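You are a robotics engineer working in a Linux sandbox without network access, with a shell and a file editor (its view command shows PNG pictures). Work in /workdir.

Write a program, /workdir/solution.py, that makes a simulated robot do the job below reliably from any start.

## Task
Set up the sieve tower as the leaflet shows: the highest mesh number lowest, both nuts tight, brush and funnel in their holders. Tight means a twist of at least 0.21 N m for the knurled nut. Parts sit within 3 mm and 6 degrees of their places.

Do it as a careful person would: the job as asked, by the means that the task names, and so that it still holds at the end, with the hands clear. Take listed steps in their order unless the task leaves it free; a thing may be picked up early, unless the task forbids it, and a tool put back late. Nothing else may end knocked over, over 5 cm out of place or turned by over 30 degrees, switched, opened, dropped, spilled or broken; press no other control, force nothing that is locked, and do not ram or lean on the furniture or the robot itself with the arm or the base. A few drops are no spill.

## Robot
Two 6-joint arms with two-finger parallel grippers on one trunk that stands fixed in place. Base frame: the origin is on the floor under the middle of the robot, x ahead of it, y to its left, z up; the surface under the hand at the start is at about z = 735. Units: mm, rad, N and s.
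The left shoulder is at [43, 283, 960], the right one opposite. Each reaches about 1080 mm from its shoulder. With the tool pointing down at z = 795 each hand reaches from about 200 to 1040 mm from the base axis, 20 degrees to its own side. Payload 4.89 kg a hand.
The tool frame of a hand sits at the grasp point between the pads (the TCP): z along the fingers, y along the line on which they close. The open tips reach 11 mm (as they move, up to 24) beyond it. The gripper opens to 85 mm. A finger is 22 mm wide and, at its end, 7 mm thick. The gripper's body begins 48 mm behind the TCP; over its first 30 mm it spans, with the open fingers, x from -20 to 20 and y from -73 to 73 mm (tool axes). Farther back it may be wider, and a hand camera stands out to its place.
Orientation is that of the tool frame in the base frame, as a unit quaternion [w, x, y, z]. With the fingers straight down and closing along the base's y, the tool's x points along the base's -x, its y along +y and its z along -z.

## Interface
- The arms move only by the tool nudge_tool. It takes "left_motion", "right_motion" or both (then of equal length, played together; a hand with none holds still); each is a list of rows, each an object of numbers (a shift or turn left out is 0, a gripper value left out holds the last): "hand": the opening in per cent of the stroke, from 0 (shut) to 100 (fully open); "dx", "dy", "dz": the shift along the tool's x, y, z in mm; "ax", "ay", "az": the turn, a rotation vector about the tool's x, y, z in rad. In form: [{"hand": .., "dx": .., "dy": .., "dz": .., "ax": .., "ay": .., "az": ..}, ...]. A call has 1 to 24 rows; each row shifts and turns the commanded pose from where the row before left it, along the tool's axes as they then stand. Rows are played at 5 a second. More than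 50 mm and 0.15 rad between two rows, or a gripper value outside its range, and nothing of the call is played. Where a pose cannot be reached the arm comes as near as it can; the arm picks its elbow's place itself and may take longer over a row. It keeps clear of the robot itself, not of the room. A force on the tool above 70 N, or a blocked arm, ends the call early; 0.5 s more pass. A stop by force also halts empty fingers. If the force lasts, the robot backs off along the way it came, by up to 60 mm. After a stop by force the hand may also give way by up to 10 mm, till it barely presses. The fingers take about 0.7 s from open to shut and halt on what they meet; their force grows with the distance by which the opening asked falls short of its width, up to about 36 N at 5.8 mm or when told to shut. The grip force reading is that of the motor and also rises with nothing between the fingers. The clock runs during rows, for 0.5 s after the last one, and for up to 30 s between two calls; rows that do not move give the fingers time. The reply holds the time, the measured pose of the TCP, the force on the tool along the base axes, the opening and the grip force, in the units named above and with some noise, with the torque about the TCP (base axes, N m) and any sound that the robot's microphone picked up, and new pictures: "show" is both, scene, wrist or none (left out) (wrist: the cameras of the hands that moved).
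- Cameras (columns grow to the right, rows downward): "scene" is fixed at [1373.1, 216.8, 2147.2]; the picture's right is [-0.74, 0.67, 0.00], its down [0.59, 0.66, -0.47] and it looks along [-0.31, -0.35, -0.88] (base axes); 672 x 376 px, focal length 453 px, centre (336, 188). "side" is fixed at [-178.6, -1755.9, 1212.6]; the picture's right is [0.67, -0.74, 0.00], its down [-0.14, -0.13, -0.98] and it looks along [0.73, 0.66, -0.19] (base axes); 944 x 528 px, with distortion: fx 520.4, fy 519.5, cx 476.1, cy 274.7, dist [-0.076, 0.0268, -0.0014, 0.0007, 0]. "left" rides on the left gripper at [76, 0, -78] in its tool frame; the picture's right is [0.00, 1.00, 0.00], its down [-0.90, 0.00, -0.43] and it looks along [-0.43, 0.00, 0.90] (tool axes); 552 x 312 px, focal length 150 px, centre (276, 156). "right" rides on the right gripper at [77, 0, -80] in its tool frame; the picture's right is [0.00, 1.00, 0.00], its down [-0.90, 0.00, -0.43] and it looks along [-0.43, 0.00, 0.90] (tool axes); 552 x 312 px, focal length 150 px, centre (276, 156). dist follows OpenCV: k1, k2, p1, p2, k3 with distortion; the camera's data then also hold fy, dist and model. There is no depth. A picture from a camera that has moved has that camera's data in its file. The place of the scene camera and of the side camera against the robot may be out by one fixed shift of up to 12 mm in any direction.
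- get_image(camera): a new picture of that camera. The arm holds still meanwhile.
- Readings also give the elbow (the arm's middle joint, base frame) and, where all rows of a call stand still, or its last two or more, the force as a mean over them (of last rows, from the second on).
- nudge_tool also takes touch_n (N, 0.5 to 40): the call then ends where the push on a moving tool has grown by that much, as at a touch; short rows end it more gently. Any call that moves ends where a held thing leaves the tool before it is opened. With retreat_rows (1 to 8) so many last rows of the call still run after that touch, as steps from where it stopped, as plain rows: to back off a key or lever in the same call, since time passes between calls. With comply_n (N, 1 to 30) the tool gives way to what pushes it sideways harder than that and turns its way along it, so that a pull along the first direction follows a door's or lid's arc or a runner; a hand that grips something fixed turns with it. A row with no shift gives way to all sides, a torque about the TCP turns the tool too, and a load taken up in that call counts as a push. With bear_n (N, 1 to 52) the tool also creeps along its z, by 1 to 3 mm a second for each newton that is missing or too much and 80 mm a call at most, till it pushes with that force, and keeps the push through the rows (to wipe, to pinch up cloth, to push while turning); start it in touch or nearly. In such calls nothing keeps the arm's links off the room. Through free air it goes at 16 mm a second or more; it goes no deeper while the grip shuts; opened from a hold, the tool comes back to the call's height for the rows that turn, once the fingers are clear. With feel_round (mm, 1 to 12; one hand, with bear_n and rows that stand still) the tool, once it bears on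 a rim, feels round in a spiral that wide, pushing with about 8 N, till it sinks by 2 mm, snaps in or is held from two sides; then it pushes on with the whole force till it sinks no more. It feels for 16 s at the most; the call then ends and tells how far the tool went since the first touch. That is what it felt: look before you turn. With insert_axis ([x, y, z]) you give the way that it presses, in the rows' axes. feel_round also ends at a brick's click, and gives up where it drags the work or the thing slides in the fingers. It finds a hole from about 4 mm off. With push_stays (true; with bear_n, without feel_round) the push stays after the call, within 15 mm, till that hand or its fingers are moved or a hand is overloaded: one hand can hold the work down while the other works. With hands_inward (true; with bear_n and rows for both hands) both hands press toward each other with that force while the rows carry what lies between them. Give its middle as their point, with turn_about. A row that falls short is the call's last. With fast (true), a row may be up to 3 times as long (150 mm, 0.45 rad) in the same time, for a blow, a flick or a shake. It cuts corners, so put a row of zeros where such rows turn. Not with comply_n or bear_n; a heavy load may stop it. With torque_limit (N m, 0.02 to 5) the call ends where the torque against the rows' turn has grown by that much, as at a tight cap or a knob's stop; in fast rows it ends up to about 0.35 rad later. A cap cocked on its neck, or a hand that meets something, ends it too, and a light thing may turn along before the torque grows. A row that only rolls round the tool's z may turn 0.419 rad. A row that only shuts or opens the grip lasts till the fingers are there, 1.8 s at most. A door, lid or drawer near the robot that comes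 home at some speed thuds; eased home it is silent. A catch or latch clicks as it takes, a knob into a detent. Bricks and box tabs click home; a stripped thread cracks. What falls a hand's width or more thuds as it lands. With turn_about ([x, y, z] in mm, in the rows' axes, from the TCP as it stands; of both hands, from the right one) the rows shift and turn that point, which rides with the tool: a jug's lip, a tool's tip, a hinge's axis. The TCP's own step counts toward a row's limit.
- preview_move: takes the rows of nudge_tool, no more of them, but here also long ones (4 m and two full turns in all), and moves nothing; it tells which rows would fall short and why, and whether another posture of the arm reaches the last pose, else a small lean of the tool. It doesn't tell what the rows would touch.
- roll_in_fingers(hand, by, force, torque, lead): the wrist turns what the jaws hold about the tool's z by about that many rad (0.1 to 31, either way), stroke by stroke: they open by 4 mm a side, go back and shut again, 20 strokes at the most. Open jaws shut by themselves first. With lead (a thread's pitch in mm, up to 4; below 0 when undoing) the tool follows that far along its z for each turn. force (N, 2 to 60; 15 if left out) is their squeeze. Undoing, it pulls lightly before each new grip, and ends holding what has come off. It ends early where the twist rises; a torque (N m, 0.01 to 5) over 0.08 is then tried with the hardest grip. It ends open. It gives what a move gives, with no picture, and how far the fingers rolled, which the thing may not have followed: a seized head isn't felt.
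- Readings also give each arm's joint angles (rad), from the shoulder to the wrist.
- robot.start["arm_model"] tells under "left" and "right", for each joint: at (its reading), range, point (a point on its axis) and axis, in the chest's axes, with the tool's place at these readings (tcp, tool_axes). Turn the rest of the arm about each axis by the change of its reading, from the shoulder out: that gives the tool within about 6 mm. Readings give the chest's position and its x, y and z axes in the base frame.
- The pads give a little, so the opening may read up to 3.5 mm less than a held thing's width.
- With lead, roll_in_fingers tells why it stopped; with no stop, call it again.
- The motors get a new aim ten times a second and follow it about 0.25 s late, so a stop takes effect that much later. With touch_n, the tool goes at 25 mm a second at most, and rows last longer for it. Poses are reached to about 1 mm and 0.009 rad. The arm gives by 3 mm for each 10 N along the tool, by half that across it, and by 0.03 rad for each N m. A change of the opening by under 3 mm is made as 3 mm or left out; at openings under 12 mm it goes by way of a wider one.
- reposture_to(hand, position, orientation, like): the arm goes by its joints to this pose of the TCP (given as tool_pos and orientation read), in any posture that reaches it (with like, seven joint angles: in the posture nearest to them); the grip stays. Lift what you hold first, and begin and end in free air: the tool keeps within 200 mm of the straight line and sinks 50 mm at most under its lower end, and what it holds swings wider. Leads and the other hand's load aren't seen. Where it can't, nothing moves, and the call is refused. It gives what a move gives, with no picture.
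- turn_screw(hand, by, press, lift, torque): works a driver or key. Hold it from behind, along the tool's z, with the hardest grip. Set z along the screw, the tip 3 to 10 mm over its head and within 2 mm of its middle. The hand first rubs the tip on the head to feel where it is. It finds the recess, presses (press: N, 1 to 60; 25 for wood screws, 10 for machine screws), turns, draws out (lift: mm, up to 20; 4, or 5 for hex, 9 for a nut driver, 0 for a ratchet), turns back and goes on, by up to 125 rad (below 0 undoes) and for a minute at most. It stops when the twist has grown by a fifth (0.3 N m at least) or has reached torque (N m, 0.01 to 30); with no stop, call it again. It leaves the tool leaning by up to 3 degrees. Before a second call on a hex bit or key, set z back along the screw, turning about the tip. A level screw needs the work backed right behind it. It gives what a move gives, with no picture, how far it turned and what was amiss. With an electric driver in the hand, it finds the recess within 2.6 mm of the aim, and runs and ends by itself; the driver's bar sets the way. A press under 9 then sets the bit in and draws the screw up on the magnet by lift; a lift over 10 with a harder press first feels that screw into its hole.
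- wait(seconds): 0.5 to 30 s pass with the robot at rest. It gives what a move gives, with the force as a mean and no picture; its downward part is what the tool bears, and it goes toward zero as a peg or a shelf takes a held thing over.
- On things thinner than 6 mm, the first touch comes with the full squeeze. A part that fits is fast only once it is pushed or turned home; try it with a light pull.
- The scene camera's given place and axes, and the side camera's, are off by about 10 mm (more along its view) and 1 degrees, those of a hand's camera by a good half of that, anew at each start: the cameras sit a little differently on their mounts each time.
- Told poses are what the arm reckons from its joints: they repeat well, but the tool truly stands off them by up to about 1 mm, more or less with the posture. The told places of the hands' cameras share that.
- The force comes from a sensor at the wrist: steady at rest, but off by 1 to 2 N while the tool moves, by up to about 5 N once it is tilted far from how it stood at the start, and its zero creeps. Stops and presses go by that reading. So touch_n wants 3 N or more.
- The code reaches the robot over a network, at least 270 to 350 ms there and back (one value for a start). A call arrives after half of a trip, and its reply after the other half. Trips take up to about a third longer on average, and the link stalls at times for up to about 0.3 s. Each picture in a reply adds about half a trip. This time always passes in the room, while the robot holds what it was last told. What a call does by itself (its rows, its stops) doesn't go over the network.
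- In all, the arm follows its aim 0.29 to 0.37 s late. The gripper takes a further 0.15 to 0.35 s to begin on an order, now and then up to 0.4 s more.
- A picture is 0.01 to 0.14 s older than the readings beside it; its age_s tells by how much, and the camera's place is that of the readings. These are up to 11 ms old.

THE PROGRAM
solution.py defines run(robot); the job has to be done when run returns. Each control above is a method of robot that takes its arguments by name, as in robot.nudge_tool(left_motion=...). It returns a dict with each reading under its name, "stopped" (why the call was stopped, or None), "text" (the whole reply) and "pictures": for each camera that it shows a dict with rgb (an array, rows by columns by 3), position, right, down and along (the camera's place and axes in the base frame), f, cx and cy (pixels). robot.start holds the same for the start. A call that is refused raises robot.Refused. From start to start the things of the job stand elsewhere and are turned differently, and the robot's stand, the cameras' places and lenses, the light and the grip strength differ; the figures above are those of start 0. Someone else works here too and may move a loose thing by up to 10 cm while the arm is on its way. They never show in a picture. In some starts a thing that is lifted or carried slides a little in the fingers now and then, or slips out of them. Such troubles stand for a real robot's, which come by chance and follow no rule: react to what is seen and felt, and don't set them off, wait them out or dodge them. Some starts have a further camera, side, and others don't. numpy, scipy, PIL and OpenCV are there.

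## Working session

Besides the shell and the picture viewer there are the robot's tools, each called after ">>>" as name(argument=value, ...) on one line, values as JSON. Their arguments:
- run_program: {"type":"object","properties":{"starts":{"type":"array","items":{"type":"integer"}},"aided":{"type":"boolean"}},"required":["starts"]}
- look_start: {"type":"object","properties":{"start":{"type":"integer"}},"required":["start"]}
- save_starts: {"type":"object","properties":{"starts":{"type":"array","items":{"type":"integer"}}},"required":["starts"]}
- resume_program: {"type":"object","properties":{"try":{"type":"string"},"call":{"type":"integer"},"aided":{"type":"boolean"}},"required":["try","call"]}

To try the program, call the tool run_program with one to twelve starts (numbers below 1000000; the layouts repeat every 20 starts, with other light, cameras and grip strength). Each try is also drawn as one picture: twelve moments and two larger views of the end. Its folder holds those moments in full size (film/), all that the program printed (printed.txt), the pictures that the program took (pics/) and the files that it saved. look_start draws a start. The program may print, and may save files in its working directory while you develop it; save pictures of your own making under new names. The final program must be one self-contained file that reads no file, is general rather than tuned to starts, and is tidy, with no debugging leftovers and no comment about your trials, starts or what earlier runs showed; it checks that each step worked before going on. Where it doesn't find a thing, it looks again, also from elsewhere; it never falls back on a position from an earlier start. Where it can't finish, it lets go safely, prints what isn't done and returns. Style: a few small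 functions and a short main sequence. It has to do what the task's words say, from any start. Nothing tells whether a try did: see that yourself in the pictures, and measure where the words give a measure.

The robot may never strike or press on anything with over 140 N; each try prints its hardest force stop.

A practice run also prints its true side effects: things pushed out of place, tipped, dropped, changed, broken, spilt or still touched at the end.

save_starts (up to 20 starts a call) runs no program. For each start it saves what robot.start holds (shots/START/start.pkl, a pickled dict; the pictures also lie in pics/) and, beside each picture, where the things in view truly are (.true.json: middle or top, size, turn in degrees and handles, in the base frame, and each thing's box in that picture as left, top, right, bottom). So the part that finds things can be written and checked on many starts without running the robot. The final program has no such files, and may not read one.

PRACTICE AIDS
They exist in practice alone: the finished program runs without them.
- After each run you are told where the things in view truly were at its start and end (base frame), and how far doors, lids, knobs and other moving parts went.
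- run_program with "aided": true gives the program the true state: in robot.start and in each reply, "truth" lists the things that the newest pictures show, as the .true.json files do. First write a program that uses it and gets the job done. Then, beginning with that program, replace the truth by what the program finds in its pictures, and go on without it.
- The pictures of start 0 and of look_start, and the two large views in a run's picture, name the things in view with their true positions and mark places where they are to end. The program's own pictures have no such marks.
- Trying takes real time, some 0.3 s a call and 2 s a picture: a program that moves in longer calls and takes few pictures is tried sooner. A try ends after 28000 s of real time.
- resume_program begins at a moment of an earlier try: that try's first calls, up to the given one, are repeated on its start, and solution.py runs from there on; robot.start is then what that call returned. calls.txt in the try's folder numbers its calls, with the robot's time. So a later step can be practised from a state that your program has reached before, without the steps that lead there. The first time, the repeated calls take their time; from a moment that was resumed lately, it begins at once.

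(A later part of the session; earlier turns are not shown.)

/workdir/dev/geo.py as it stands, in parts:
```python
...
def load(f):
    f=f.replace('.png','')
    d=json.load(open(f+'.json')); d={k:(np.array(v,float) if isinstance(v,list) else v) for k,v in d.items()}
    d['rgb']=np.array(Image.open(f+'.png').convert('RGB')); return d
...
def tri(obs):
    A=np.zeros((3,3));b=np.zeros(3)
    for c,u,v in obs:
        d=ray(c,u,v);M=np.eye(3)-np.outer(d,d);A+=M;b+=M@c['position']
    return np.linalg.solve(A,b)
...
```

```bash
mkdir -p /workdir/src; cd /workdir; cat > src/a_model.py <<'EOF'
"""Builds the sieve tower: pan, sieves, lid, clamp bar, buffers, nuts, funnel and brush.

Lengths are in mm and angles in rad. Poses are 4 x 4 matrices. Unless named otherwise they are
given in the stand's frame: its origin lies on the floor under the middle of the stand's ring,
x points away from the robot, y along the two rods to the left, z up.
"""
import itertools
import math
from dataclasses import dataclass

import cv2
import numpy as np
from numpy.linalg import inv, norm
from scipy.spatial.transform import Rotation

# ---------------------------------------------------------------- the work place and the parts

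TABLE_TOP = 735
BOARD = (-201, 119, -400, 400, 735, 747)      # boxes: x from, x to, y from, y to, z from, z to
PLATE = (-78, 46, -100, 100, 747, 763)
LABEL = (-70.7, -49.2, -42.6, 42.6, 763, 763)
BAR = (-86, 86, -12, 12, 0, 10)
ROD_Y, ROD_TOP = 70, 950
HOLDER_X, HOLDER_Y, HOLDER_TOP = -56, 66, 792.5
WALL_Y, LEAFLET_X = 550, 150
BOARD_RGB = np.array([0.56, 0.47, 0.40])      # under neutral light


@dataclass(eq=False)
class Kind:
    profile: list         # (radius, height) round the part's own axis; None for the bar
    width: float          # between the pads
    band: tuple           # the heights between which the pads may take it
    pitches: tuple = (0,)  # how the hand may lean against the axis, the best first
    squeeze: float = 0    # the opening that holds it, in per cent
    two_way: bool = False  # the same upside down


PAN = Kind([(0, 0), (29.5, 0), (29.5, 25), (26.7, 25)], 59, (10, 25), (0, .2, -.2, .4, -.4))
SIEVE = Kind([(26, 0), (26, 5), (29.5, 5), (29.5, 20), (26.5, 20)], 59, (6.5, 20), (0, .2, -.2, .4, -.4))
LID = Kind([(26, 0), (26, 5), (29.5, 5), (29.5, 11), (13, 11), (13, 23), (0, 23)], 26, (12.5, 23), (0, .3, -.3))
CLAMP = Kind(None, 24, (2, 10), (0, .25, -.25), two_way=True)
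BUFFER = Kind([(5, 0), (11, 0), (11, 12), (5, 12)], 22, (2, 12), squeeze=19, two_way=True)
NUT = Kind([(3.3, 0), (14, 0), (14, 13), (3.3, 13)], 28, (2.5, 13), two_way=True)
FUNNEL = Kind([(3.5, 0), (3.5, 32), (21.5, 56), (21.5, 66), (20, 66)], 44, (44, 66), (-.5, -.7, -.9))
BRUSH = Kind([(6, 0), (6, 76), (8, 96), (0, 96)], 12, (33, 70), (-.5, -.7, -.9))

# Colours: hue (degrees), saturation and brightness, each from and to.
METAL = ((-180, 360), (0, .16), (.2, 9))
RUBBER = ((-180, 360), (0, .4), (0, .3))
BRASS = ((33, 58), (.4, 1), (.15, 9))
BRISTLE = ((-180, 360), (0, 1), (0, .4))
MESHES = {325: ((252, 325), (.2, 1), (.1, 9)),    # purple
          200: ((203, 245), (.22, 1), (.1, 9)),   # blue
          150: ((160, 198), (.22, 1), (.1, 9)),   # teal
          100: ((80, 152), (.2, 1), (.1, 9)),     # green
          80: ((36, 62), (.4, 1), (.1, 9)),       # yellow
          60: ((13, 30), (.45, 1), (.1, 9)),      # orange
          40: ((-20, 11), (.33, 1), (.1, 9))}     # red


@dataclass(eq=False)
class Part:
    name: str
    kind: Kind
    colour: tuple
    goal: tuple           # where the middle of its foot is to end
    side: int             # the half of the board that is searched first: 1 left, -1 right
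    pose: np.ndarray = None
    placed: bool = False


def parts_in_order():
    """The parts in the leaflet's order."""
    parts = [Part('catch pan', PAN, METAL, (0, 0, 763.5), 1)]
    for level, mesh in enumerate(sorted(MESHES, reverse=True)):
        parts.append(Part(f'sieve {mesh}', SIEVE, MESHES[mesh], (0, 0, 783.5 + 15 * level), 1))
    return parts + [
        Part('lid', LID, METAL, (0, 0, 888.5), -1),
        Part('clamp bar', CLAMP, METAL, (0, 0, 913), -1),
        Part('right buffer', BUFFER, RUBBER, (0, -ROD_Y, 923), -1),
        Part('left buffer', BUFFER, RUBBER, (0, ROD_Y, 923), -1),
        Part('right nut', NUT, BRASS, (0, -ROD_Y, 935), -1),
        Part('left nut', NUT, BRASS, (0, ROD_Y, 935), -1),
        Part('funnel', FUNNEL, METAL, (HOLDER_X, -HOLDER_Y, 763), -1),
        Part('brush', BRUSH, BRISTLE, (HOLDER_X, HOLDER_Y, 763), -1)]


class Trouble(Exception):
    """A step did not work as meant."""


# ---------------------------------------------------------------- geometry

UP = np.array([0., 0., 1.])
DOWN = np.diag([-1., 1., -1., 1.])            # the fingers down, closing along y


def frame(place=(0, 0, 0), turn=(0, 0, 0)):
    pose = np.eye(4)
    pose[:3, :3] = cv2.Rodrigues(np.array(turn, float))[0]
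    pose[:3, 3] = place
    return pose


def apply(pose, points):
    return points @ pose[:3, :3].T + pose[:3, 3]


def unit(vectors):
    return vectors / (norm(vectors, axis=-1, keepdims=True) + 1e-9)


def yawed(angle):
    return frame(turn=(0, 0, angle))


def pitched(angle):
    return frame(turn=(0, angle, 0))


def tilt_of(pose):
    return math.acos(min(1, max(-1, pose[2, 2])))


def inside(box, points, margin=0):
    x, y = points[..., 0], points[..., 1]
    return (x > box[0] - margin) & (x < box[1] + margin) & (y > box[2] - margin) & (y < box[3] + margin)


def ground(points, margin=0):
    """The height of the plate, the board or the table under the points."""
    return np.where(inside(PLATE, points, margin), PLATE[5],
                    np.where(inside(BOARD, points, margin), BOARD[5], TABLE_TOP))


def segment(a, b, count):
    """Points on a line, as rows of place and direction."""
    a, b = np.array(a, float), np.array(b, float)
    places = a + (np.arange(count)[:, None] + .5) / count * (b - a)
    return np.hstack([places, np.tile(unit(b - a), (count, 1))])


def circle(radius, centre):
    """Points on a level circle, as rows of place and direction."""
    angles = np.linspace(0, 2 * math.pi, int(10 + 1.2 * radius), endpoint=False)
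    cos, sin, zero = np.cos(angles), np.sin(angles), 0 * angles
    return np.stack([centre[0] + radius * cos, centre[1] + radius * sin, centre[2] + zero, -sin, cos, zero], 1)


def box_edges(box, eye, spacing, inner=True):
    """The level edges of a box that the eye sees; without inner, only those of its outline."""
    corners = np.array([(box[0], box[2]), (box[1], box[2]), (box[1], box[3]), (box[0], box[3])], float)
    edges = []
    for a, b in zip(corners, np.roll(corners, -1, 0)):
        facing = box[4] < box[5] and (eye[:2] - a) @ [b[1] - a[1], a[0] - b[0]] > 0
        heights = [box[4]] * int(facing) + [box[5]] * int(inner or not facing)
        edges += [segment((*a, z), (*b, z), int(norm(b - a) / spacing) + 1) for z in heights]
    return np.vstack(edges)


def unhidden(profile, rows, eye):
    """The rows whose places the turned body does not hide from the eye."""
    rays = rows[:, None, :3] + np.geomspace(1.5, 70, 14)[:, None] * unit(eye - rows[:, :3])[:, None]
    radii, heights = np.transpose(profile)
    body = np.interp(rays[..., 2], heights, radii, left=0, right=0)
    return rows[(norm(rays[..., :2], axis=-1) > body - .4).all(1)]


def outline(kind, eye):
    """The edges of a part that the eye sees, in the part's frame."""
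    if kind.profile is None:
        return np.vstack([box_edges(BAR, eye, 6)] + [circle(5, (x, 0, BAR[5])) for x in (-ROD_Y, ROD_Y)])
    edges = [circle(r, (0, 0, z)) for r, z in kind.profile if r]
    for (r0, z0), (r1, z1) in zip(kind.profile, kind.profile[1:]):
        if z1 - z0 > 4:
            graze = (r0 + (r1 - r0) * (eye[2] - z0) / (z1 - z0)) / (norm(eye[:2]) + 1e-9)
            for sign in (1, -1) if abs(graze) < .9 else ():
                angle = math.atan2(eye[1], eye[0]) + sign * math.acos(graze)
                out = np.array([math.cos(angle), math.sin(angle)])
                edges.append(segment((*r0 * out, z0), (*r1 * out, z1), int((z1 - z0) / 4)))
    return unhidden(kind.profile, np.vstack(edges), eye)


def skin(kind, eye=None):
    """Points on the faces of a part, in its frame; with an eye, those that it sees."""
    if kind.profile is None:
        return np.array([(x, y, BAR[5]) for x in np.linspace(-82, 82, 15) for y in (-8, 8)])
    rows = np.vstack([circle((r0 + r1) / 2, (0, 0, (z0 + z1) / 2))
                      for (r0, z0), (r1, z1) in zip(kind.profile, kind.profile[1:])])
    return (rows if eye is None else unhidden(kind.profile, rows, eye))[:, :3]


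def hull(kind):
    """Points that enclose a part, in its frame."""
    if kind.profile is None:
        return np.array(list(itertools.product(np.linspace(BAR[0], BAR[1], 13), BAR[2:4], BAR[4:])))
    return np.vstack([circle(r, (0, 0, z))[::2, :3] for r, z in kind.profile])


def middle(kind):
    return UP * hull(kind)[:, 2].max() / 2


def stand_edges(eye, detail):
    edges = [box_edges(PLATE, eye, 10), box_edges(BOARD, eye, 20, inner=False)]
    if detail:
        edges += [box_edges(LABEL, eye, 7), circle(34, (0, 0, 768.5))]
        edges += [circle(r, (HOLDER_X, y, HOLDER_TOP)) for r, y in ((10.5, HOLDER_Y), (9.3, -HOLDER_Y))]
    return np.vstack(edges)


def tip_reach(opening):
    """How far the finger tips stand beyond the TCP."""
    return 24.2 - 13 * (max(opening - 10, 0) / 75) ** 2.2


def gripper_blocks(opening):
    """The fingers and the body as blocks in the tool frame, each of two rectangles (x, y from, y to, z)."""
    half, tip = opening / 2, tip_reach(opening)
    blocks = [((20, -40, 40, -48), (22, -40, 40, -80))]
    for s in (1, -1):
        pad_top = (11, s * half, s * (half + 9), tip - 28)
        joint = (15, s * half, s * (half + 27), tip - 44)
        knuckle = (20, s * min(half, 25), s * (65 + opening / 10), -62)
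        blocks += [((11, s * half, s * (half + 7), tip), pad_top), (pad_top, joint), (joint, knuckle),
                   (knuckle, (20, 0, s * 66, -85))]
    return [np.array([[(sx * x, y, z) for sx in (1, -1) for y in ys] for x, *ys, z in block]) for block in blocks]

EOF
cat > src/b_vision.py <<'EOF'

# ---------------------------------------------------------------- pictures

class View:
    """A picture of a hand's camera, prepared for comparing it with outlines and colours."""

    def __init__(self, arm, picture):
        self.arm, self.rgb = arm, picture['rgb'].astype(np.float32) / 255
        self.focus, self.centre = picture['f'], np.array([picture['cx'], picture['cy']]) - .5
        axes = Rotation.from_matrix(np.stack([picture[k] for k in ('right', 'down', 'along')], 1))
        self.told = frame(picture['position'], axes.as_rotvec())
        self.lab = cv2.GaussianBlur(cv2.cvtColor(self.rgb, cv2.COLOR_RGB2Lab), (0, 0), .6)
        self.free = np.ones(self.rgb.shape[:2], np.float32)
        for block in gripper_blocks(arm.opening):
            corners = self.pixels(apply(inv(self.pose) @ arm.pose, block.reshape(-1, 3)))
            cv2.fillConvexPoly(self.free, cv2.convexHull(corners.round().astype(np.int32)), 0)
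        self.free = cv2.erode(self.free, np.ones((5, 5)))
        dx, dy = (cv2.Sobel(self.lab, cv2.CV_32F, i, 1 - i, scale=1 / 8) for i in (1, 0))
        xx, xy, yy = ((a * b).sum(2) for a, b in ((dx, dx), (dx, dy), (dy, dy)))
        self.grain = np.dstack([yy - xx, -2 * xy]) * (self.free / (xx + yy + 4))[..., None]
        self.masks = {}

    @property
    def pose(self):
        return inv(self.arm.stand) @ self.told @ mount_frame(self.arm.mount)

    def pixels(self, points):
        """Where points of the camera's frame lie in the picture."""
        return self.centre + self.focus * points[..., :2] / np.maximum(points[..., 2:], 1)

    def strokes(self, to_camera, edges):
        """The edges' pixels and their directions in the picture."""
        pixels = self.pixels(apply(to_camera, edges[:, :3]))
        return pixels, unit(self.pixels(apply(to_camera, edges[:, :3] + edges[:, 3:] / 10)) - pixels)

    def mask(self, colour):
        if colour not in self.masks:
            hsv = cv2.cvtColor(self.rgb * self.arm.balance.astype(np.float32), cv2.COLOR_RGB2HSV)
            hsv[..., 0] = (hsv[..., 0] + 30) % 360 - 30
            low, high = np.transpose(colour)
            self.masks[colour] = ((hsv >= low) & (hsv <= high)).all(2) * self.free
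        return self.masks[colour]


def mount_frame(mount):
    return frame(mount[:3], mount[3:] / 150)


def sample(image, pixels):
    flat = pixels.reshape(len(pixels), -1, 2).astype(np.float32)
    return cv2.remap(image, flat, None, cv2.INTER_LINEAR).reshape(pixels.shape[:-1] + image.shape[2:])


def nearest_edges(view, pixels, directions, reach):
    """Seeks across each stroke for the picture's edge. Gives its pixel, the normal and a weight."""
    normals = directions[:, ::-1] * [1, -1]
    steps = np.arange(-reach - 1, reach + 1.1, .5)
    across = pixels[:, None] + steps[:, None] * normals[:, None]
    colours = sum(sample(view.lab, across + along * directions[:, None]) for along in (-1, 0, 1)) / 3
    slope = norm(colours[:, 2:] - colours[:, :-2], axis=2)
    before, here, after, steps = slope[:, :-2], slope[:, 1:-1], slope[:, 2:], steps[2:-2]
    peaks = here * (here >= before) * (here >= after)
    best = np.arange(len(pixels)), (peaks * np.exp(-1.4 * (steps / reach) ** 2)).argmax(1)
    fine = (before - after)[best] / (2 * (before - 2 * here + after)[best] - 1e-9)
    found = pixels + (steps[best[1]] + np.clip(fine, -.5, .5) / 2)[:, None] * normals
    usable = (sample(view.free, pixels) > .99) & (sample(view.free, found) > .99) & (peaks[best] > 1)
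    return found, normals, usable * np.minimum(peaks[best] / 6, 1)


def fit_edges(views, edges_for, to_camera, values, stiffness, reaches):
    """Adjusts values, held to their first guess by stiffness, till the edges lie on the pictures'."""
    guess, count = values, len(values)
    for reach in reaches:
        matrix, pull = np.diag(stiffness) + np.eye(count) * .02, stiffness * (values - guess)
        for view in views:
            now = to_camera(view, values)
            edges = edges_for(inv(now)[:3, 3])
            pixels, directions = view.strokes(now, edges)
            found, normals, weights = nearest_edges(view, pixels, directions, reach)
            miss = ((pixels - found) * normals).sum(1)
            weights = weights / (1 + (4 * miss / reach) ** 2) ** 1.5
            moved = [view.pixels(apply(to_camera(view, values + step), edges[:, :3])) for step in np.eye(count) / 100]
            slopes = ((np.array(moved) - pixels) * normals).sum(2) * 100
            matrix, pull = matrix + slopes * weights @ slopes.T, pull + slopes @ (weights * miss)
        values = values - np.linalg.solve(matrix, pull)
    return values


def edge_scores(view, pose, edges, shifts):
    """For each shift of the pose: how well the picture's edges run along the given ones."""
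    to_camera = inv(view.pose) @ pose
    x, y = view.strokes(to_camera, edges)[1].T
    points = apply(to_camera, edges[:, :3]) + (shifts @ view.pose[:3, :3])[:, None]
    return (sample(view.grain, view.pixels(points.astype(np.float32))) * np.stack([x * x - y * y, 2 * x * y], 1)).sum(2).mean(1)


def likeness(part, views, pose, shifts=np.zeros((1, 3))):
    """For each shift of the pose: how much the pictures look like the part, up to about 1."""
    total = 0
    for view in views:
        eye = (inv(pose) @ view.pose)[:3, 3]
        points = apply(inv(view.pose) @ pose, skin(part.kind, eye)) + (shifts @ view.pose[:3, :3])[:, None]
        coloured = sample(view.mask(part.colour), view.pixels(points.astype(np.float32))).mean(1)
        total += edge_scores(view, pose, outline(part.kind, eye), shifts) * np.minimum(.15 + 1.7 * coloured, 1)
    return total / len(views)


def refined(part, views, pose, stiffness=(.02,) * 6, reaches=(4, 3, 2.5, 2, 1.5, 1.5)):
    """The pose, shifted and turned in the part's own frame till it fits the pictures."""
    centre = frame(middle(part.kind))
    about, back = pose @ centre, inv(centre)
    cameras = {view: inv(view.pose) @ about for view in views}
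    change = lambda values: frame(values[:3], values[3:] / 30) @ back
    values = fit_edges(views, lambda eye: outline(part.kind, eye), lambda view, v: cameras[view] @ change(v),
                       np.zeros(6), np.array(stiffness, float), reaches)
    return about @ change(values)


def resting_turns(kind):
    """The ways a part may lie: first the usual ones, then the others."""
    def around(tilt, count, arc=2 * math.pi):
        return [yawed(arc * i / count) @ pitched(tilt) for i in range(count)]
    if kind is CLAMP:
        return around(0, 36, math.pi), around(.1, 72)
    if kind in (FUNNEL, BRUSH):
        return around(0, 1), around(1.25 if kind is FUNNEL else 1.55, 36) + around(math.pi, 1)
    if kind.two_way:
        return around(0, 1), around(.7, 4) + around(math.pi / 2, 8, math.pi)
    return around(0, 1), around(.43, 8) + around(math.pi, 1) + around(math.pi / 2, 12)


def search(part, views, turns, centres, half, step, others=(), keep=4):
    """The best likeness and pose of the part, resting in one of the turns, in squares round the centres."""
    grid = np.array(list(itertools.product(np.arange(-half, half + 1, step), repeat=2)), float)
    found, body = [], hull(part.kind)
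    for turn, centre in itertools.product(turns, centres):
        turn = turn @ frame(-middle(part.kind))
        turned = apply(turn, body)
        lowest = turned[:, 2].min()
        foot = turned[turned[:, 2] < lowest + 1, :2].mean(0)
        pose = frame((*centre, BOARD[5] - lowest)) @ turn
        shifts = np.column_stack([grid, ground(grid + centre + foot) - BOARD[5]])
        scores = likeness(part, views, pose, shifts)
        for place, radius in others:
            scores[norm(grid + centre - place, axis=1) < radius] = -1
        found.append((scores.max(), frame(shifts[scores.argmax()]) @ pose))
    poses = [refined(part, views, pose) for _, pose in sorted(found, key=lambda f: -f[0])[:keep]]
    return max(((likeness(part, views, pose)[0], pose) for pose in poses), key=lambda f: f[0])


def rough_stand(views):
    """The match and the pose (base frame) of the dark blue plate on the brown board."""
    xs, ys = np.arange(150, 1150, 4.), np.arange(-600, 700, 4.)
    floor = np.stack([*np.meshgrid(xs, ys, indexing='ij'), np.full((len(xs), len(ys)), 757.)], -1)
    patch = np.stack(np.meshgrid(np.arange(-140, 101, 4.), np.arange(-180, 181, 4.), [0], indexing='ij'), -1)[:, :, 0]
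    best = 0, None
    for view in views:
        pixels = view.pixels(apply(inv(view.told), floor))
        yellowness = sample(view.lab[..., 2], pixels)
        for yaw in np.arange(-.4, .41, .05):
            template = np.where(inside(PLATE, apply(yawed(-yaw), patch)), -1, 1).astype(np.float32)
            _, match, _, (j, i) = cv2.minMaxLoc(cv2.matchTemplate(yellowness, template, cv2.TM_CCOEFF_NORMED))
            if match > best[0]:
                best = match, frame((xs[i] + 140, ys[j] + 180, 0), (0, 0, yaw))
    return best


def fit_stand(arm, views, with_mount):
    """Fits the stand's place, and with_mount the camera's seat too. Gives how well it then fits."""
    def change(values):
        return frame(values[:3], (0, 0, values[3] / 200))

    def to_camera(view, values):
        return inv(view.told @ mount_frame(values[4:])) @ arm.stand @ change(values)

    stiffness = np.array([0, 0, 10, 0] + [.02] * 6 if with_mount else [0, 0, 1e6, 0] + [1e6] * 6, float)
    for detail, reaches in ((False, (9, 8, 7, 6, 5, 4, 3)), (True, (2, 2, 1.5, 1.5))):
        values = fit_edges(views, lambda eye: stand_edges(eye, detail), to_camera,
                           np.r_[np.zeros(4), arm.mount], stiffness, reaches)
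        arm.stand, arm.mount = arm.stand @ change(values), values[4:]
    return min(stand_likeness(view) for view in views)


def stand_likeness(view):
    edges = np.vstack([box_edges(box, view.pose[:3, 3], 6) for box in (PLATE, LABEL)])
    return edge_scores(view, np.eye(4), edges, np.zeros((1, 3)))[0]


def white_balance(views):
    """The gains that give the board its known colour."""
    spots = np.array(list(itertools.product(range(-190, 110, 15), range(-390, 390, 15), [BOARD[5]])), float)
    colours = []
    for view in views:
        pixels = view.pixels(apply(inv(view.pose), spots[~inside(PLATE, spots, 20)]))
        colours.append(sample(view.rgb, pixels)[sample(view.free, pixels) > .99])
    return BOARD_RGB / np.median(np.vstack(colours), 0)

EOF
cat > dev/off.py <<'EOF'
import sys,pickle,time,types; sys.path.insert(0,'dev')
import numpy as np, cv2
np.set_printoptions(precision=2,suppress=True,linewidth=190)
exec(open('src/a_model.py').read()+open('src/b_vision.py').read())
from geo import grid
class FA:
    def __init__(s,side): s.side=side; s.stand=np.eye(4); s.mount=np.zeros(6); s.opening=85; s.balance=np.ones(3)
    def view(s,l):
        T=np.eye(4); T[:3,:3]=l['R']; T[:3,3]=l['p']; s.pose=inv(s.stand)@T; s.opening=l.get('w',85); v=View(s,l['pic']); v.l=l; return v
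def overlay(v,items,s=3,box=None,mask=False):
    im=cv2.resize((v.rgb*255).astype(np.uint8),None,fx=s,fy=s,interpolation=cv2.INTER_CUBIC); U=[]
    if mask:
        m=cv2.resize(v.free,None,fx=s,fy=s,interpolation=cv2.INTER_NEAREST); im[(cv2.dilate(m,np.ones((3,3)))-m)>0]=(255,0,255)
    for kind,pose in items:
        eye=(inv(pose)@v.pose)[:3,3]; e=stand_edges(eye,True) if kind is None else outline(kind,eye)
        uv=v.pixels(apply(inv(v.pose)@pose,e[:,:3])); U.append(uv)
        for u in (uv+.5)*s:
            if np.abs(u).max()<1e4: cv2.circle(im,(int(u[0]),int(u[1])),1,(0,255,0),-1)
    if box:
        m=(U[0].min(0)+U[0].max(0))/2; a=np.clip(((m-box/2)*s).astype(int),0,[552*s-box*s,312*s-box*s]); im=im[a[1]:a[1]+box*s,a[0]:a[0]+box*s]
    return im
TN={'catch pan':'catch pan','sieve 325':'purple sieve','sieve 200':'blue sieve','sieve 150':'teal sieve','sieve 100':'green sieve','sieve 80':'yellow sieve','sieve 60':'orange sieve','sieve 40':'red sieve','lid':'sieve lid','clamp bar':'clamp bar','right buffer':'rubber buffer','left buffer':'rubber buffer','right nut':'knurled nut','left nut':'knurled nut','funnel':'powder funnel','brush':'sieve brush'}
def things(T): return T['things'] if isinstance(T,dict) else T
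def versus(part,pose,arm,T):
    c=apply(arm.stand@pose,middle(part.kind)); L=[t for t in things(T) if t['name']==TN[part.name]]
    if not L: return np.full(3,np.nan),0,-1
    t=min(L,key=lambda t:norm(c-t['centre'])); return c-t['centre'],round(math.degrees(tilt_of(pose))),t['tilt']
EOF
cat > dev/t1.py <<'EOF'
exec(open('dev/off.py').read())
cal=pickle.load(open('data/cal.pkl','rb')); out={}
for s in (0,7,11,13,14,16):
    D=pickle.load(open(f'data/a{s}.pkl','rb'))
    for h in('left','right'):
        A=FA(h); L=[l for l in D['log'] if l['side']==h]; t0=time.time()
        m,A.stand=rough_stand([A.view(l) for l in L if l['tag']=='high'][:1]); r=A.stand[:2,3].copy()
        V=[A.view(l) for l in L if l['tag']=='base']; q=fit_stand(A,V,True); A.balance=white_balance(V)
        print(s,h,round(m,2),r,A.stand[:3,3],cal[s,h][6:8],A.mount-cal[s,h][:6],np.array([stand_likeness(v) for v in V]),round(time.time()-t0,1)); out[s,h]=(A.stand,A.mount,A.balance)
pickle.dump(out,open('data/cal2.pkl','wb'))
L=pickle.load(open('runs/014_start4/log.pkl','rb')); A=FA('right'); A.stand=frame((526,47.6,0))
V=[A.view(l) for l in L+pickle.load(open('runs/013_start4/log.pkl','rb'))]; V=[v for v in V if norm(v.l['p'][:2]-[526,47])<110]; print(fit_stand(A,V,True),A.mount,A.stand[:3,3]); pickle.dump((A.stand,A.mount,white_balance(V)),open('data/cal4r.pkl','wb'))
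grid([overlay(A.view(L[i]),[(None,np.eye(4))],2,mask=True)[200:,200:900] for i in (0,1,2,8,12,4)],2,'v/a.png')
EOF
OMP_NUM_THREADS=1 python dev/t1.py
```

```text
0 left 0.7 [718.  44.] [725.4   48.11  -0.13] [725.71  48.16] [-0.09 -0.08 -0.31 -0.02  0.05 -0.08] [0.84 0.84 0.84 0.74 0.8  0.85 0.83 0.76 0.83] 0.7
0 right 0.64 [730.  48.] [725.9   47.09  -0.15] [726.09  47.3 ] [-0.36 -0.57 -1.01 -0.24  0.1   0.1 ] [0.87 0.87 0.83 0.76 0.82 0.88 0.88 0.78 0.86] 0.6
7 left 0.81 [474.  88.] [476.05  97.3    0.49] [476.25  97.39] [-0.06 -0.06 -0.86 -0.13 -0.    0.04] [0.82 0.8  0.78 0.67 0.75 0.84 0.83 0.75 0.82] 0.5
7 right 0.88 [474.  92.] [475.25  97.44  -0.37] [475.46  97.58] [-0.52 -0.22 -0.29 -0.07  0.17 -0.1 ] [0.84 0.84 0.84 0.73 0.81 0.86 0.83 0.79 0.84] 0.5
11 left 0.67 [814.  52.] [825.18  48.27  -0.12] [825.43  48.32] [-0.21 -0.29 -0.18 -0.08  0.08 -0.09] [0.84 0.84 0.84 0.83 0.83 0.86 0.86 0.77 0.85] 0.5
11 right 0.64 [826.  48.] [826.1   47.15   0.03] [826.48  47.4 ] [ 0.01 -0.93 -0.94 -0.38 -0.09  0.12] [0.84 0.79 0.83 0.83 0.82 0.85 0.86 0.78 0.83] 0.5
13 left 0.81 [530.  88.] [527.63  97.03   0.32] [527.67  97.07] [ 0.01 -0.19 -0.15 -0.14  0.   -0.02] [0.85 0.84 0.85 0.69 0.79 0.85 0.84 0.76 0.85] 0.5
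13 right 0.83 [522. 100.] [526.16  97.83  -0.1 ] [526.28  97.86] [-0.06 -0.33 -0.37 -0.15 -0.01  0.07] [0.85 0.86 0.8  0.73 0.82 0.87 0.89 0.77 0.85] 0.5
14 left 0.85 [534.  52.] [526.73  47.02   0.09] [526.95  47.03] [ 0.15 -0.11 -0.52 -0.08 -0.02  0.  ] [0.8  0.79 0.81 0.68 0.77 0.83 0.85 0.73 0.82] 0.5
14 right 0.83 [526.  48.] [525.85  47.34  -0.  ] [526.    47.45] [ 0.02 -0.42 -0.64 -0.2  -0.04  0.07] [0.83 0.81 0.77 0.73 0.78 0.85 0.83 0.74 0.84] 0.5
16 left 0.83 [518.  60.] [522.02  51.71  -0.49] [526.39  47.64] [ 2.74 -4.18  1.54 -0.13  0.15  1.58] [0.8  0.32 0.52 0.59 0.81 0.77 0.77 0.65 0.7 ] 0.6
16 right 0.81 [522.  60.] [526.19  48.77   0.44] [526.21  48.7 ] [ 0.01 -0.14 -0.71 -0.16 -0.03  0.13] [0.83 0.85 0.77 0.71 0.81 0.85 0.87 0.76 0.84] 0.5
0.47011984205129786 [ 6.57  1.73 -6.9  -1.08  0.78  1.41] [527.14  48.46  -0.35]
```

View /workdir/v/a.png

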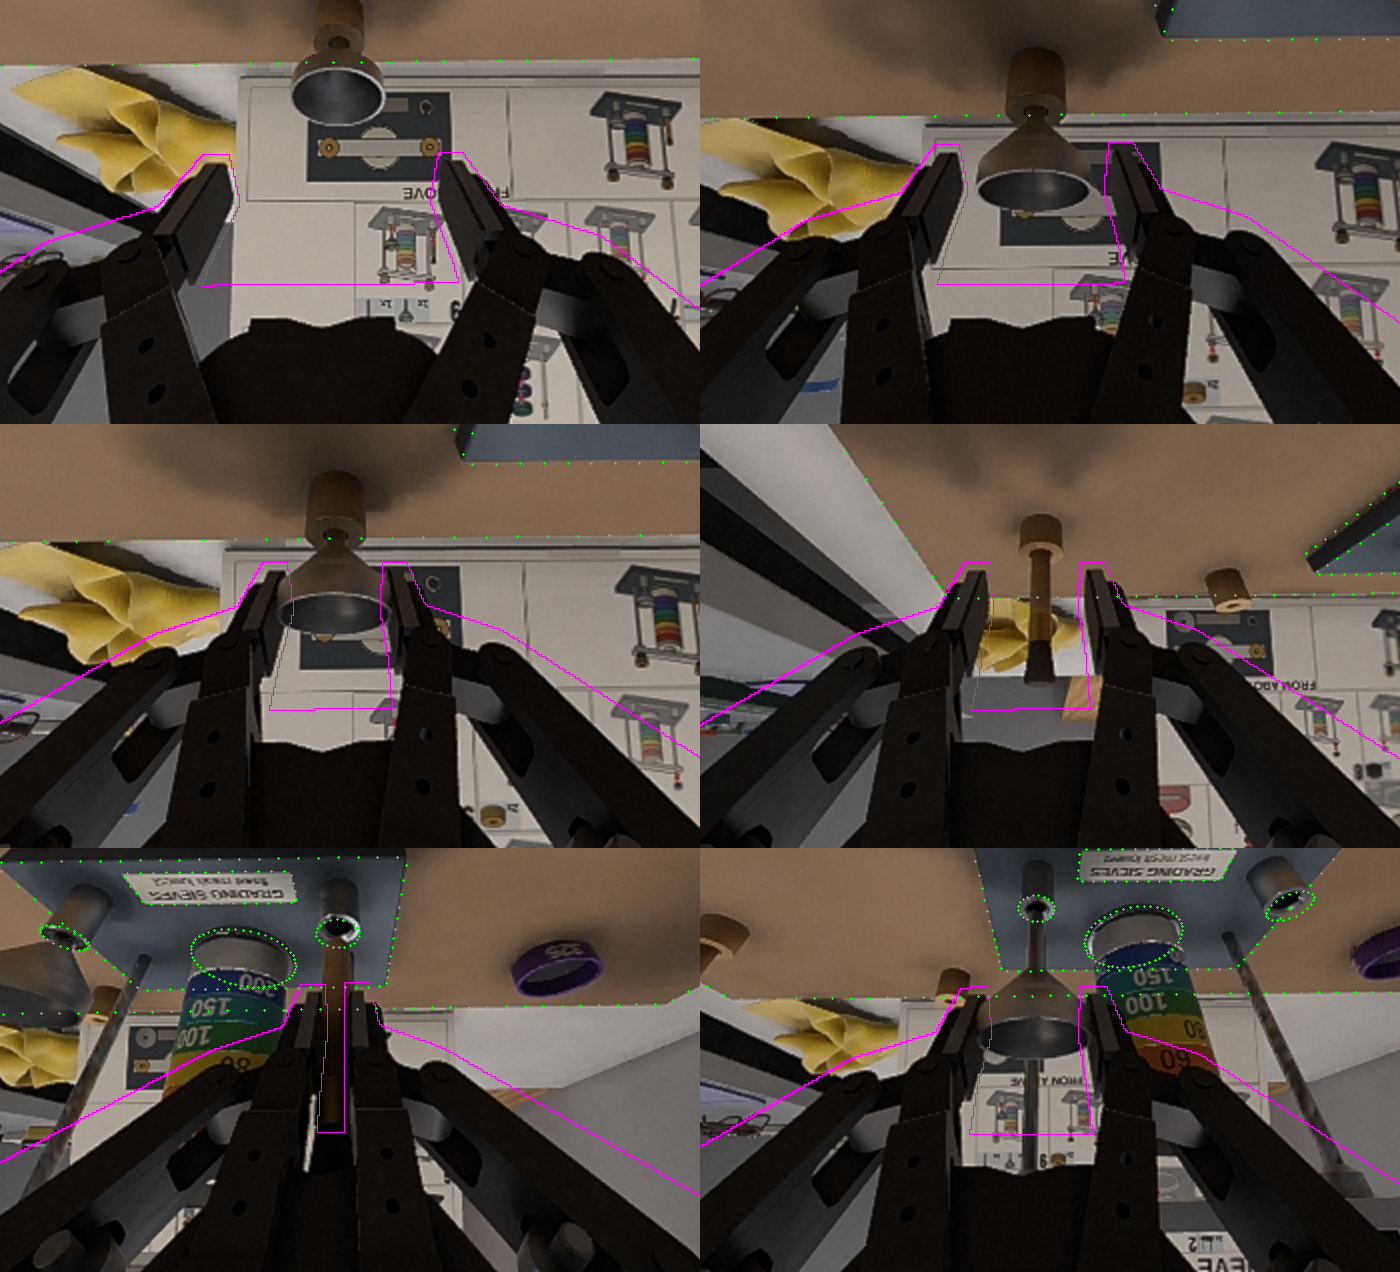

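```bash
cd /workdir; python - <<'EOF'
s=open('src/b_vision.py').read()
a=s.index('def fit_stand'); b=s.index('def stand_likeness')
s=s[:a]+'''def fit_stand(arm, views, with_mount):
    """Fits the stand's place, and with_mount the camera's seat too. Gives how well it then fits."""
    def change(values):
        return frame(values[:3], (0, 0, values[3] / 200))

    def to_camera(view, values):
        return inv(view.told @ mount_frame(values[4:])) @ stand @ change(values)

    stiffness = np.array([0, 0, 10, 0] + [.02] * 6 if with_mount else [0, 0, 1e6, 0] + [1e6] * 6, float)
    stand, mount, fits = arm.stand, arm.mount, []
    for dx, dy in itertools.product((0, -9, 9), repeat=2):
        values = np.r_[dx, dy, 0, 0, mount]
        for detail, reaches in ((False, (9, 8, 7, 6, 5, 4, 3)), (True, (3, 2, 2, 1.5, 1.5))):
            values = fit_edges(views, lambda eye: stand_edges(eye, detail), to_camera, values, stiffness, reaches)
        arm.stand, arm.mount = stand @ change(values), values[4:]
        fits.append((np.mean([stand_likeness(view) for view in views]), arm.stand, arm.mount))
    quality, arm.stand, arm.mount = max(fits, key=lambda fit: fit[0])
    return quality


'''+s[b:]
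open('src/b_vision.py','w').write(s)
EOF
export OMP_NUM_THREADS=1; python dev/t1.py | cut -c1-200
cat > dev/t2.py <<'EOF'
exec(open('dev/off.py').read())
cal=pickle.load(open('data/cal2.pkl','rb')); out={}
for s in map(int,sys.argv[1:]):
    D=pickle.load(open(f'data/a{s}.pkl','rb')); P=parts_in_order(); arms={}; V={}
    for h,sg in(('left',1),('right',-1)):
        A=arms[sg]=FA(h); A.stand,A.mount,A.balance=cal[s,h]; V[sg]=[A.view(l) for l in D['log'] if l['side']==h and l['tag']=='survey'][::3]
    others=[]
    for p in P[1:8]+P[:1]+P[8:]:
        t0=time.time(); C=list(itertools.product((-192,-64,64),p.side*np.array([0,128,256,384])))
        q,pose=search(p,V[p.side],resting_turns(p.kind)[0],C,64,4,others)
        e,t,tt=versus(p,pose,arms[p.side],D['truth']); c=apply(pose,middle(p.kind))
        o2=others+[(c[:2],35)]
        q2=search(p,V[p.side],resting_turns(p.kind)[0][::1 if p.kind is not CLAMP else 3],C,64,4,o2)[0]
        others.append((c[:2],min(p.kind.width,30)*.8)); 
        print(s,'%-12s'%p.name,'%.2f next %.2f'%(q,q2),e,t,tt,round(time.time()-t0,1),'  <<<<' if norm(e)>4 else '')
EOF
python dev/t2.py 0 7 11 > /tmp/a.txt & python dev/t2.py 13 14 16 > /tmp/b.txt; wait; cat /tmp/a.txt /tmp/b.txt
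```

```text
0 left 0.7 [718.  44.] [725.4   48.11  -0.03] [725.71  48.16] [-0.08 -0.   -0.39 -0.01  0.04 -0.06] [0.84 0.84 0.84 0.74 0.8  0.85 0.83 0.76 0.83] 2.9
0 right 0.64 [730.  48.] [725.89  47.09  -0.15] [726.09  47.3 ] [-0.37 -0.54 -1.02 -0.23  0.11  0.1 ] [0.87 0.87 0.83 0.76 0.82 0.88 0.88 0.78 0.86] 2.1
7 left 0.81 [474.  88.] [476.07  97.29   0.45] [476.25  97.39] [-0.15 -0.14 -0.95 -0.15  0.04  0.04] [0.82 0.8  0.77 0.67 0.75 0.84 0.83 0.75 0.82] 2.1
7 right 0.88 [474.  92.] [475.28  97.38  -0.05] [475.46  97.58] [-0.57 -0.17 -0.76 -0.09  0.19 -0.1 ] [0.84 0.84 0.84 0.74 0.81 0.87 0.84 0.79 0.85] 2.1
11 left 0.67 [814.  52.] [825.18  48.27  -0.12] [825.43  48.32] [-0.21 -0.28 -0.18 -0.08  0.08 -0.09] [0.84 0.84 0.84 0.83 0.83 0.86 0.86 0.77 0.85] 2.0
11 right 0.64 [826.  48.] [826.08  47.16   0.04] [826.48  47.4 ] [ 0.03 -0.94 -0.96 -0.38 -0.1   0.12] [0.84 0.79 0.83 0.83 0.82 0.85 0.86 0.78 0.83] 2.2
13 left 0.81 [530.  88.] [527.74  96.86   0.41] [527.67  97.07] [-0.05 -0.46 -0.39 -0.27 -0.03  0.06] [0.85 0.84 0.85 0.69 0.79 0.85 0.85 0.77 0.86] 2.0
13 right 0.83 [522. 100.] [526.17  97.83  -0.06] [526.28  97.86] [-0.04 -0.33 -0.41 -0.16 -0.01  0.07] [0.85 0.86 0.8  0.73 0.82 0.87 0.89 0.77 0.85] 2.0
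14 left 0.85 [534.  52.] [526.83  47.14   0.28] [526.95  47.03] [ 0.19 -0.97 -1.18 -0.38 -0.01 -0.03] [0.8  0.79 0.8  0.68 0.77 0.84 0.85 0.74 0.82] 2.0
14 right 0.83 [526.  48.] [525.85  47.34   0.01] [526.    47.45] [ 0.02 -0.41 -0.65 -0.2  -0.03  0.07] [0.83 0.81 0.77 0.73 0.78 0.85 0.83 0.74 0.84] 2.1
16 left 0.83 [518.  60.] [526.25  47.59   0.16] [526.39  47.64] [ 0.17 -0.22 -0.18 -0.12 -0.05  0.02] [0.83 0.83 0.84 0.72 0.81 0.85 0.85 0.75 0.84] 2.2
16 right 0.81 [522.  60.] [526.18  48.78   0.49] [526.21  48.7 ] [ 0.04  0.   -0.72 -0.12 -0.03  0.12] [0.83 0.85 0.77 0.71 0.81 0.85 0.87 0.76 0.84] 2.1
0.6645522155224165 [ 6.58  1.76 -6.9  -1.08  0.77  1.41] [527.13  48.45  -0.34]
0 sieve 325    0.84 next 0.15 [-0.62 -0.87  3.49] 7 0 0.9 
0 sieve 200    0.28 next 0.26 [-1.49  0.01  3.61] 14 0 0.9 
0 sieve 150    0.84 next 0.13 [-0.45  0.1   1.52] 4 0 0.9 
0 sieve 100    0.57 next 0.13 [ 3.33  0.88 -0.9 ] 6 0 0.9 
0 sieve 80     0.87 next 0.13 [-1.18  0.08  0.68] 7 0 0.9 
0 sieve 60     0.79 next 0.13 [-3.61  2.07  2.16] 7 0 0.9   <<<<
0 sieve 40     0.65 next 0.11 [-1.65 -1.13 -2.06] 3 0 0.9 
0 catch pan    0.74 next 0.27 [-0.08  1.53  0.61] 4 0 0.9 
0 lid          0.78 next 0.25 [-0.13 -0.92  2.47] 1 0 1.0 
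0 clamp bar    0.80 next 0.45 [-0.1  -0.75  1.12] 2 0 14.5 
0 right buffer 0.77 next 0.78 [-0.42 -0.77 -0.22] 7 0 0.6 
0 left buffer  0.78 next 0.25 [-0.49 -0.72 -0.28] 4 0 0.6 
0 right nut    0.85 next 0.81 [-0.38 -0.99  0.7 ] 2 0 0.7 
0 left nut     0.81 next 0.08 [-0.06 -1.21  0.83] 2 0 0.6 
0 funnel       0.36 next 0.23 [ 1.1   0.52 -0.49] 3 0 1.1 
0 brush        0.30 next 0.22 [ 1.21 -0.29 -1.33] 1 0 0.8 
7 sieve 325    0.48 next 0.17 [-1.31 -2.58 -1.37] 5 0 1.1 
7 sieve 200    0.82 next 0.33 [ 0.66 -1.02  2.73] 3 0 1.0 
7 sieve 150    0.39 next 0.12 [0.24 0.48 0.09] 3 0 1.0 
7 sieve 100    0.72 next 0.12 [-0.82 -0.28  0.79] 3 0 1.1 
7 sieve 80     0.83 next 0.12 [-0.07 -0.65  1.35] 2 0 1.0 
7 sieve 60     0.81 next 0.21 [-0.91 -0.79  0.32] 3 0 1.1 
7 sieve 40     0.80 next 0.11 [ 0.74 -0.68 -0.51] 5 0 1.1 
7 catch pan    0.71 next 0.62 [ 0.36 -1.02  1.5 ] 1 0 1.2 
7 lid          0.67 next 0.23 [-0.6  -0.05  2.02] 1 0 1.3 
7 clamp bar    0.92 next 0.45 [-0.66 -0.33  1.2 ] 2 0 19.0 
7 right buffer 0.78 next 0.57 [-0.46 -0.48  1.43] 3 0 0.5 
7 left buffer  0.57 next 0.21 [-0.46 -0.16  1.21] 1 0 0.5 
7 right nut    0.85 next 0.37 [-0.68 -0.38  1.14] 2 0 0.6 
7 left nut     0.37 next 0.07 [-4.39 -0.38 -5.05] 5 90 0.6   <<<<
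7 funnel       0.74 next 0.19 [-1.01  0.88 -0.13] 1 0 1.2 
7 brush        0.34 next 0.22 [ 0.48 -0.41 -0.79] 1 0 0.8 
11 sieve 325    0.86 next 0.15 [-1.28  0.58  1.29] 7 0 1.0 
11 sieve 200    0.71 next 0.26 [-2.31  0.88  1.72] 4 0 1.0 
11 sieve 150    0.82 next 0.12 [-1.17  0.37  0.49] 4 0 1.0 
11 sieve 100    0.40 next 0.12 [-0.85  1.06 -1.25] 7 0 1.0 
11 sieve 80     0.46 next 0.12 [-0.3  -0.36  0.9 ] 8 0 1.0 
11 sieve 60     0.80 next 0.14 [-1.87  0.78 -0.88] 4 0 1.0 
11 sieve 40     0.71 next 0.11 [-0.79  6.44  0.23] 6 0 1.0   <<<<
11 catch pan    0.77 next 0.22 [-0.01 -0.11 -2.75] 4 0 1.0 
11 lid          0.75 next 0.23 [ 0.44 -0.85  3.18] 1 0 1.1 
11 clamp bar    0.86 next 0.43 [-0.34 -0.29  1.75] 0 0 16.0 
11 right buffer 0.63 next 0.37 [-0.28 -2.26 -2.68] 9 0 0.4 
11 left buffer  0.37 next 0.13 [ 0.79 -1.06 -2.67] 14 0 0.4 
11 right nut    0.76 next 0.53 [-0.11 -1.38  2.6 ] 1 0 0.4 
11 left nut     0.53 next 0.09 [ 1.49 -0.71 -5.42] 9 43 0.5   <<<<
11 funnel       0.45 next 0.40 [ 0.86 -0.7   0.26] 3 0 0.7 
11 brush        0.19 next 0.18 [-58.91 285.88  14.25] 1 0 0.5   <<<<
13 sieve 325    0.41 next 0.12 [ 1.16 -0.48  3.15] 4 0 0.8 
13 sieve 200    0.53 next 0.26 [ 1.77  0.89 -1.08] 3 0 0.7 
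13 sieve 150    0.77 next 0.12 [ 0.94 -0.7   0.21] 2 0 0.7 
13 sieve 100    0.75 next 0.12 [0.66 0.55 0.42] 2 0 0.7 
13 sieve 80     0.73 next 0.12 [ 2.09  0.68 -9.47] 5 26 0.7   <<<<
13 sieve 60     0.71 next 0.20 [ 1.46 -0.92 -0.38] 3 0 0.7 
13 sieve 40     0.83 next 0.12 [ 2.26  0.56 -2.47] 5 0 0.7 
13 catch pan    0.77 next 0.16 [ 1.81 -0.86  0.36] 2 0 0.7 
13 lid          0.71 next 0.27 [ 0.3  -0.07  2.95] 1 0 0.8 
13 clamp bar    0.59 next 0.32 [-1.55  0.14  1.81] 4 0 13.1 
13 right buffer 0.48 next 0.39 [ 0.41  0.5  -4.8 ] 4 90 0.6   <<<<
13 left buffer  0.39 next 0.31 [ 0.44 -0.3  -2.94] 3 0 0.6 
13 right nut    0.83 next 0.75 [ 0.33 -0.01  0.73] 2 0 0.6 
13 left nut     0.75 next 0.11 [ 0.01 -0.26  0.27] 3 0 0.6 
13 funnel       0.39 next 0.23 [ 1.54 -1.23 -0.38] 1 0 1.0 
13 brush        0.36 next 0.24 [ 1.58  0.37 -1.59] 2 0 0.7 
14 sieve 325    0.36 next 0.13 [ 2.39 -0.15  1.6 ] 3 0 0.9 
14 sieve 200    0.36 next 0.24 [0.09 0.01 4.3 ] 6 0 1.0   <<<<
14 sieve 150    0.75 next 0.13 [ 0.73 -0.75  1.61] 8 0 1.0 
14 sieve 100    0.69 next 0.13 [-1.2  -1.07  1.38] 4 0 1.0 
14 sieve 80     0.87 next 0.12 [ 0.14 -0.68  0.51] 6 0 0.9 
14 sieve 60     0.80 next 0.17 [-2.4  -0.3   1.59] 5 0 1.0 
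14 sieve 40     0.81 next 0.11 [-0.14 -0.51 -0.37] 3 0 0.9 
14 catch pan    0.69 next 0.28 [ 0.69 -0.24 -1.13] 3 0 0.9 
14 lid          0.56 next 0.23 [ 0.17  0.64 -3.67] 10 20 1.1 
14 clamp bar    0.83 next 0.41 [-0.54 -0.44  1.12] 1 0 17.3 
14 right buffer 0.75 next 0.35 [-0.63 -0.33  0.13] 3 0 0.6 
14 left buffer  0.35 next 0.27 [ 1.37 -0.56 -2.03] 5 0 0.6 
14 right nut    0.76 next 0.51 [-0.54 -0.87  1.92] 1 0 0.6 
14 left nut     0.51 next 0.08 [-0.42 -0.2  -5.45] 1 37 0.6   <<<<
14 funnel       0.68 next 0.29 [-0.45 -0.58  1.36] 1 0 1.1 
14 brush        0.35 next 0.26 [ 1.35  0.16 -2.71] 2 0 0.7 
16 sieve 325    0.50 next 0.13 [ 1.45  0.68 -0.61] 0 0 0.9 
16 sieve 200    0.52 next 0.25 [-0.24  0.05  3.56] 12 0 1.0 
16 sieve 150    0.83 next 0.13 [ 0.03 -0.25  0.44] 3 0 0.9 
16 sieve 100    0.83 next 0.13 [-0.52 -0.72  1.27] 3 0 0.9 
16 sieve 80     0.87 next 0.13 [-0.16 -0.6   0.7 ] 3 0 1.0 
16 sieve 60     0.84 next 0.21 [ 0.07 -0.96 -1.85] 4 0 1.1 
16 sieve 40     0.83 next 0.12 [ 1.24 -0.5  -1.95] 3 0 1.1 
16 catch pan    0.80 next 0.53 [ 0.2  -0.95 -0.33] 1 0 1.1 
16 lid          0.52 next 0.25 [-0.49  2.84 -5.02] 9 25 1.2   <<<<
16 clamp bar    0.86 next 0.45 [0.32 0.49 0.57] 1 0 17.4 
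16 right buffer 0.79 next 0.78 [0.02 0.38 0.34] 4 0 0.6 
16 left buffer  0.78 next 0.24 [0.09 0.45 0.76] 2 0 0.6 
16 right nut    0.87 next 0.83 [0.19 0.44 1.43] 2 0 0.6 
16 left nut     0.83 next 0.08 [0.02 0.41 1.5 ] 1 0 0.6 
16 funnel       0.72 next 0.22 [0.02 0.5  1.91] 0 0 0.9 
16 brush        0.23 next 0.34 [ -0.73 238.92  15.28] 1 0 0.7   <<<<
```

```bash
cd /workdir; export OMP_NUM_THREADS=1; cat > dev/t3.py <<'EOF'
exec(open('dev/off.py').read())
L=pickle.load(open('runs/014_start4/log.pkl','rb')); A=FA('right'); A.stand,A.mount,A.balance=pickle.load(open('data/cal4r.pkl','rb')); ims=[]
def tp(A,T,n,k): return inv(A.stand)@frame(np.array([t for t in things(T) if t['name']==n][0]['centre'])-middle(k))
for i,n,k in((1,'powder funnel',FUNNEL),(3,'powder funnel',FUNNEL),(8,'sieve brush',BRUSH),(15,'sieve brush',BRUSH)):
    v=A.view(L[i]); ims.append(overlay(v,[(k,tp(A,L[i]['truth'],n,k))],4,100)[::-1,::-1])
cal=pickle.load(open('data/cal2.pkl','rb'))
for s in (11,16,7):
    D=pickle.load(open(f'data/a{s}.pkl','rb')); A=FA('right'); A.stand,A.mount,A.balance=cal[s,'right']
    for l in [l for l in D['log'] if l['side']=='right' and l['tag']=='survey'][1:3]+[l for l in D['log'] if l['tag']=='sieve brush'][:1]:
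        v=A.view(l); ims.append(overlay(v,[(BRUSH,tp(A,D['truth'],'sieve brush',BRUSH))],4,100)[::-1,::-1])
    l=[l for l in D['log'] if l['tag']=='powder funnel'][0]; ims.append(overlay(A.view(l),[(FUNNEL,tp(A,D['truth'],'powder funnel',FUNNEL))],4,100)[::-1,::-1])
grid(ims,4,'v/a.png')
EOF
python dev/t3.py
```

```text
(no output)
```

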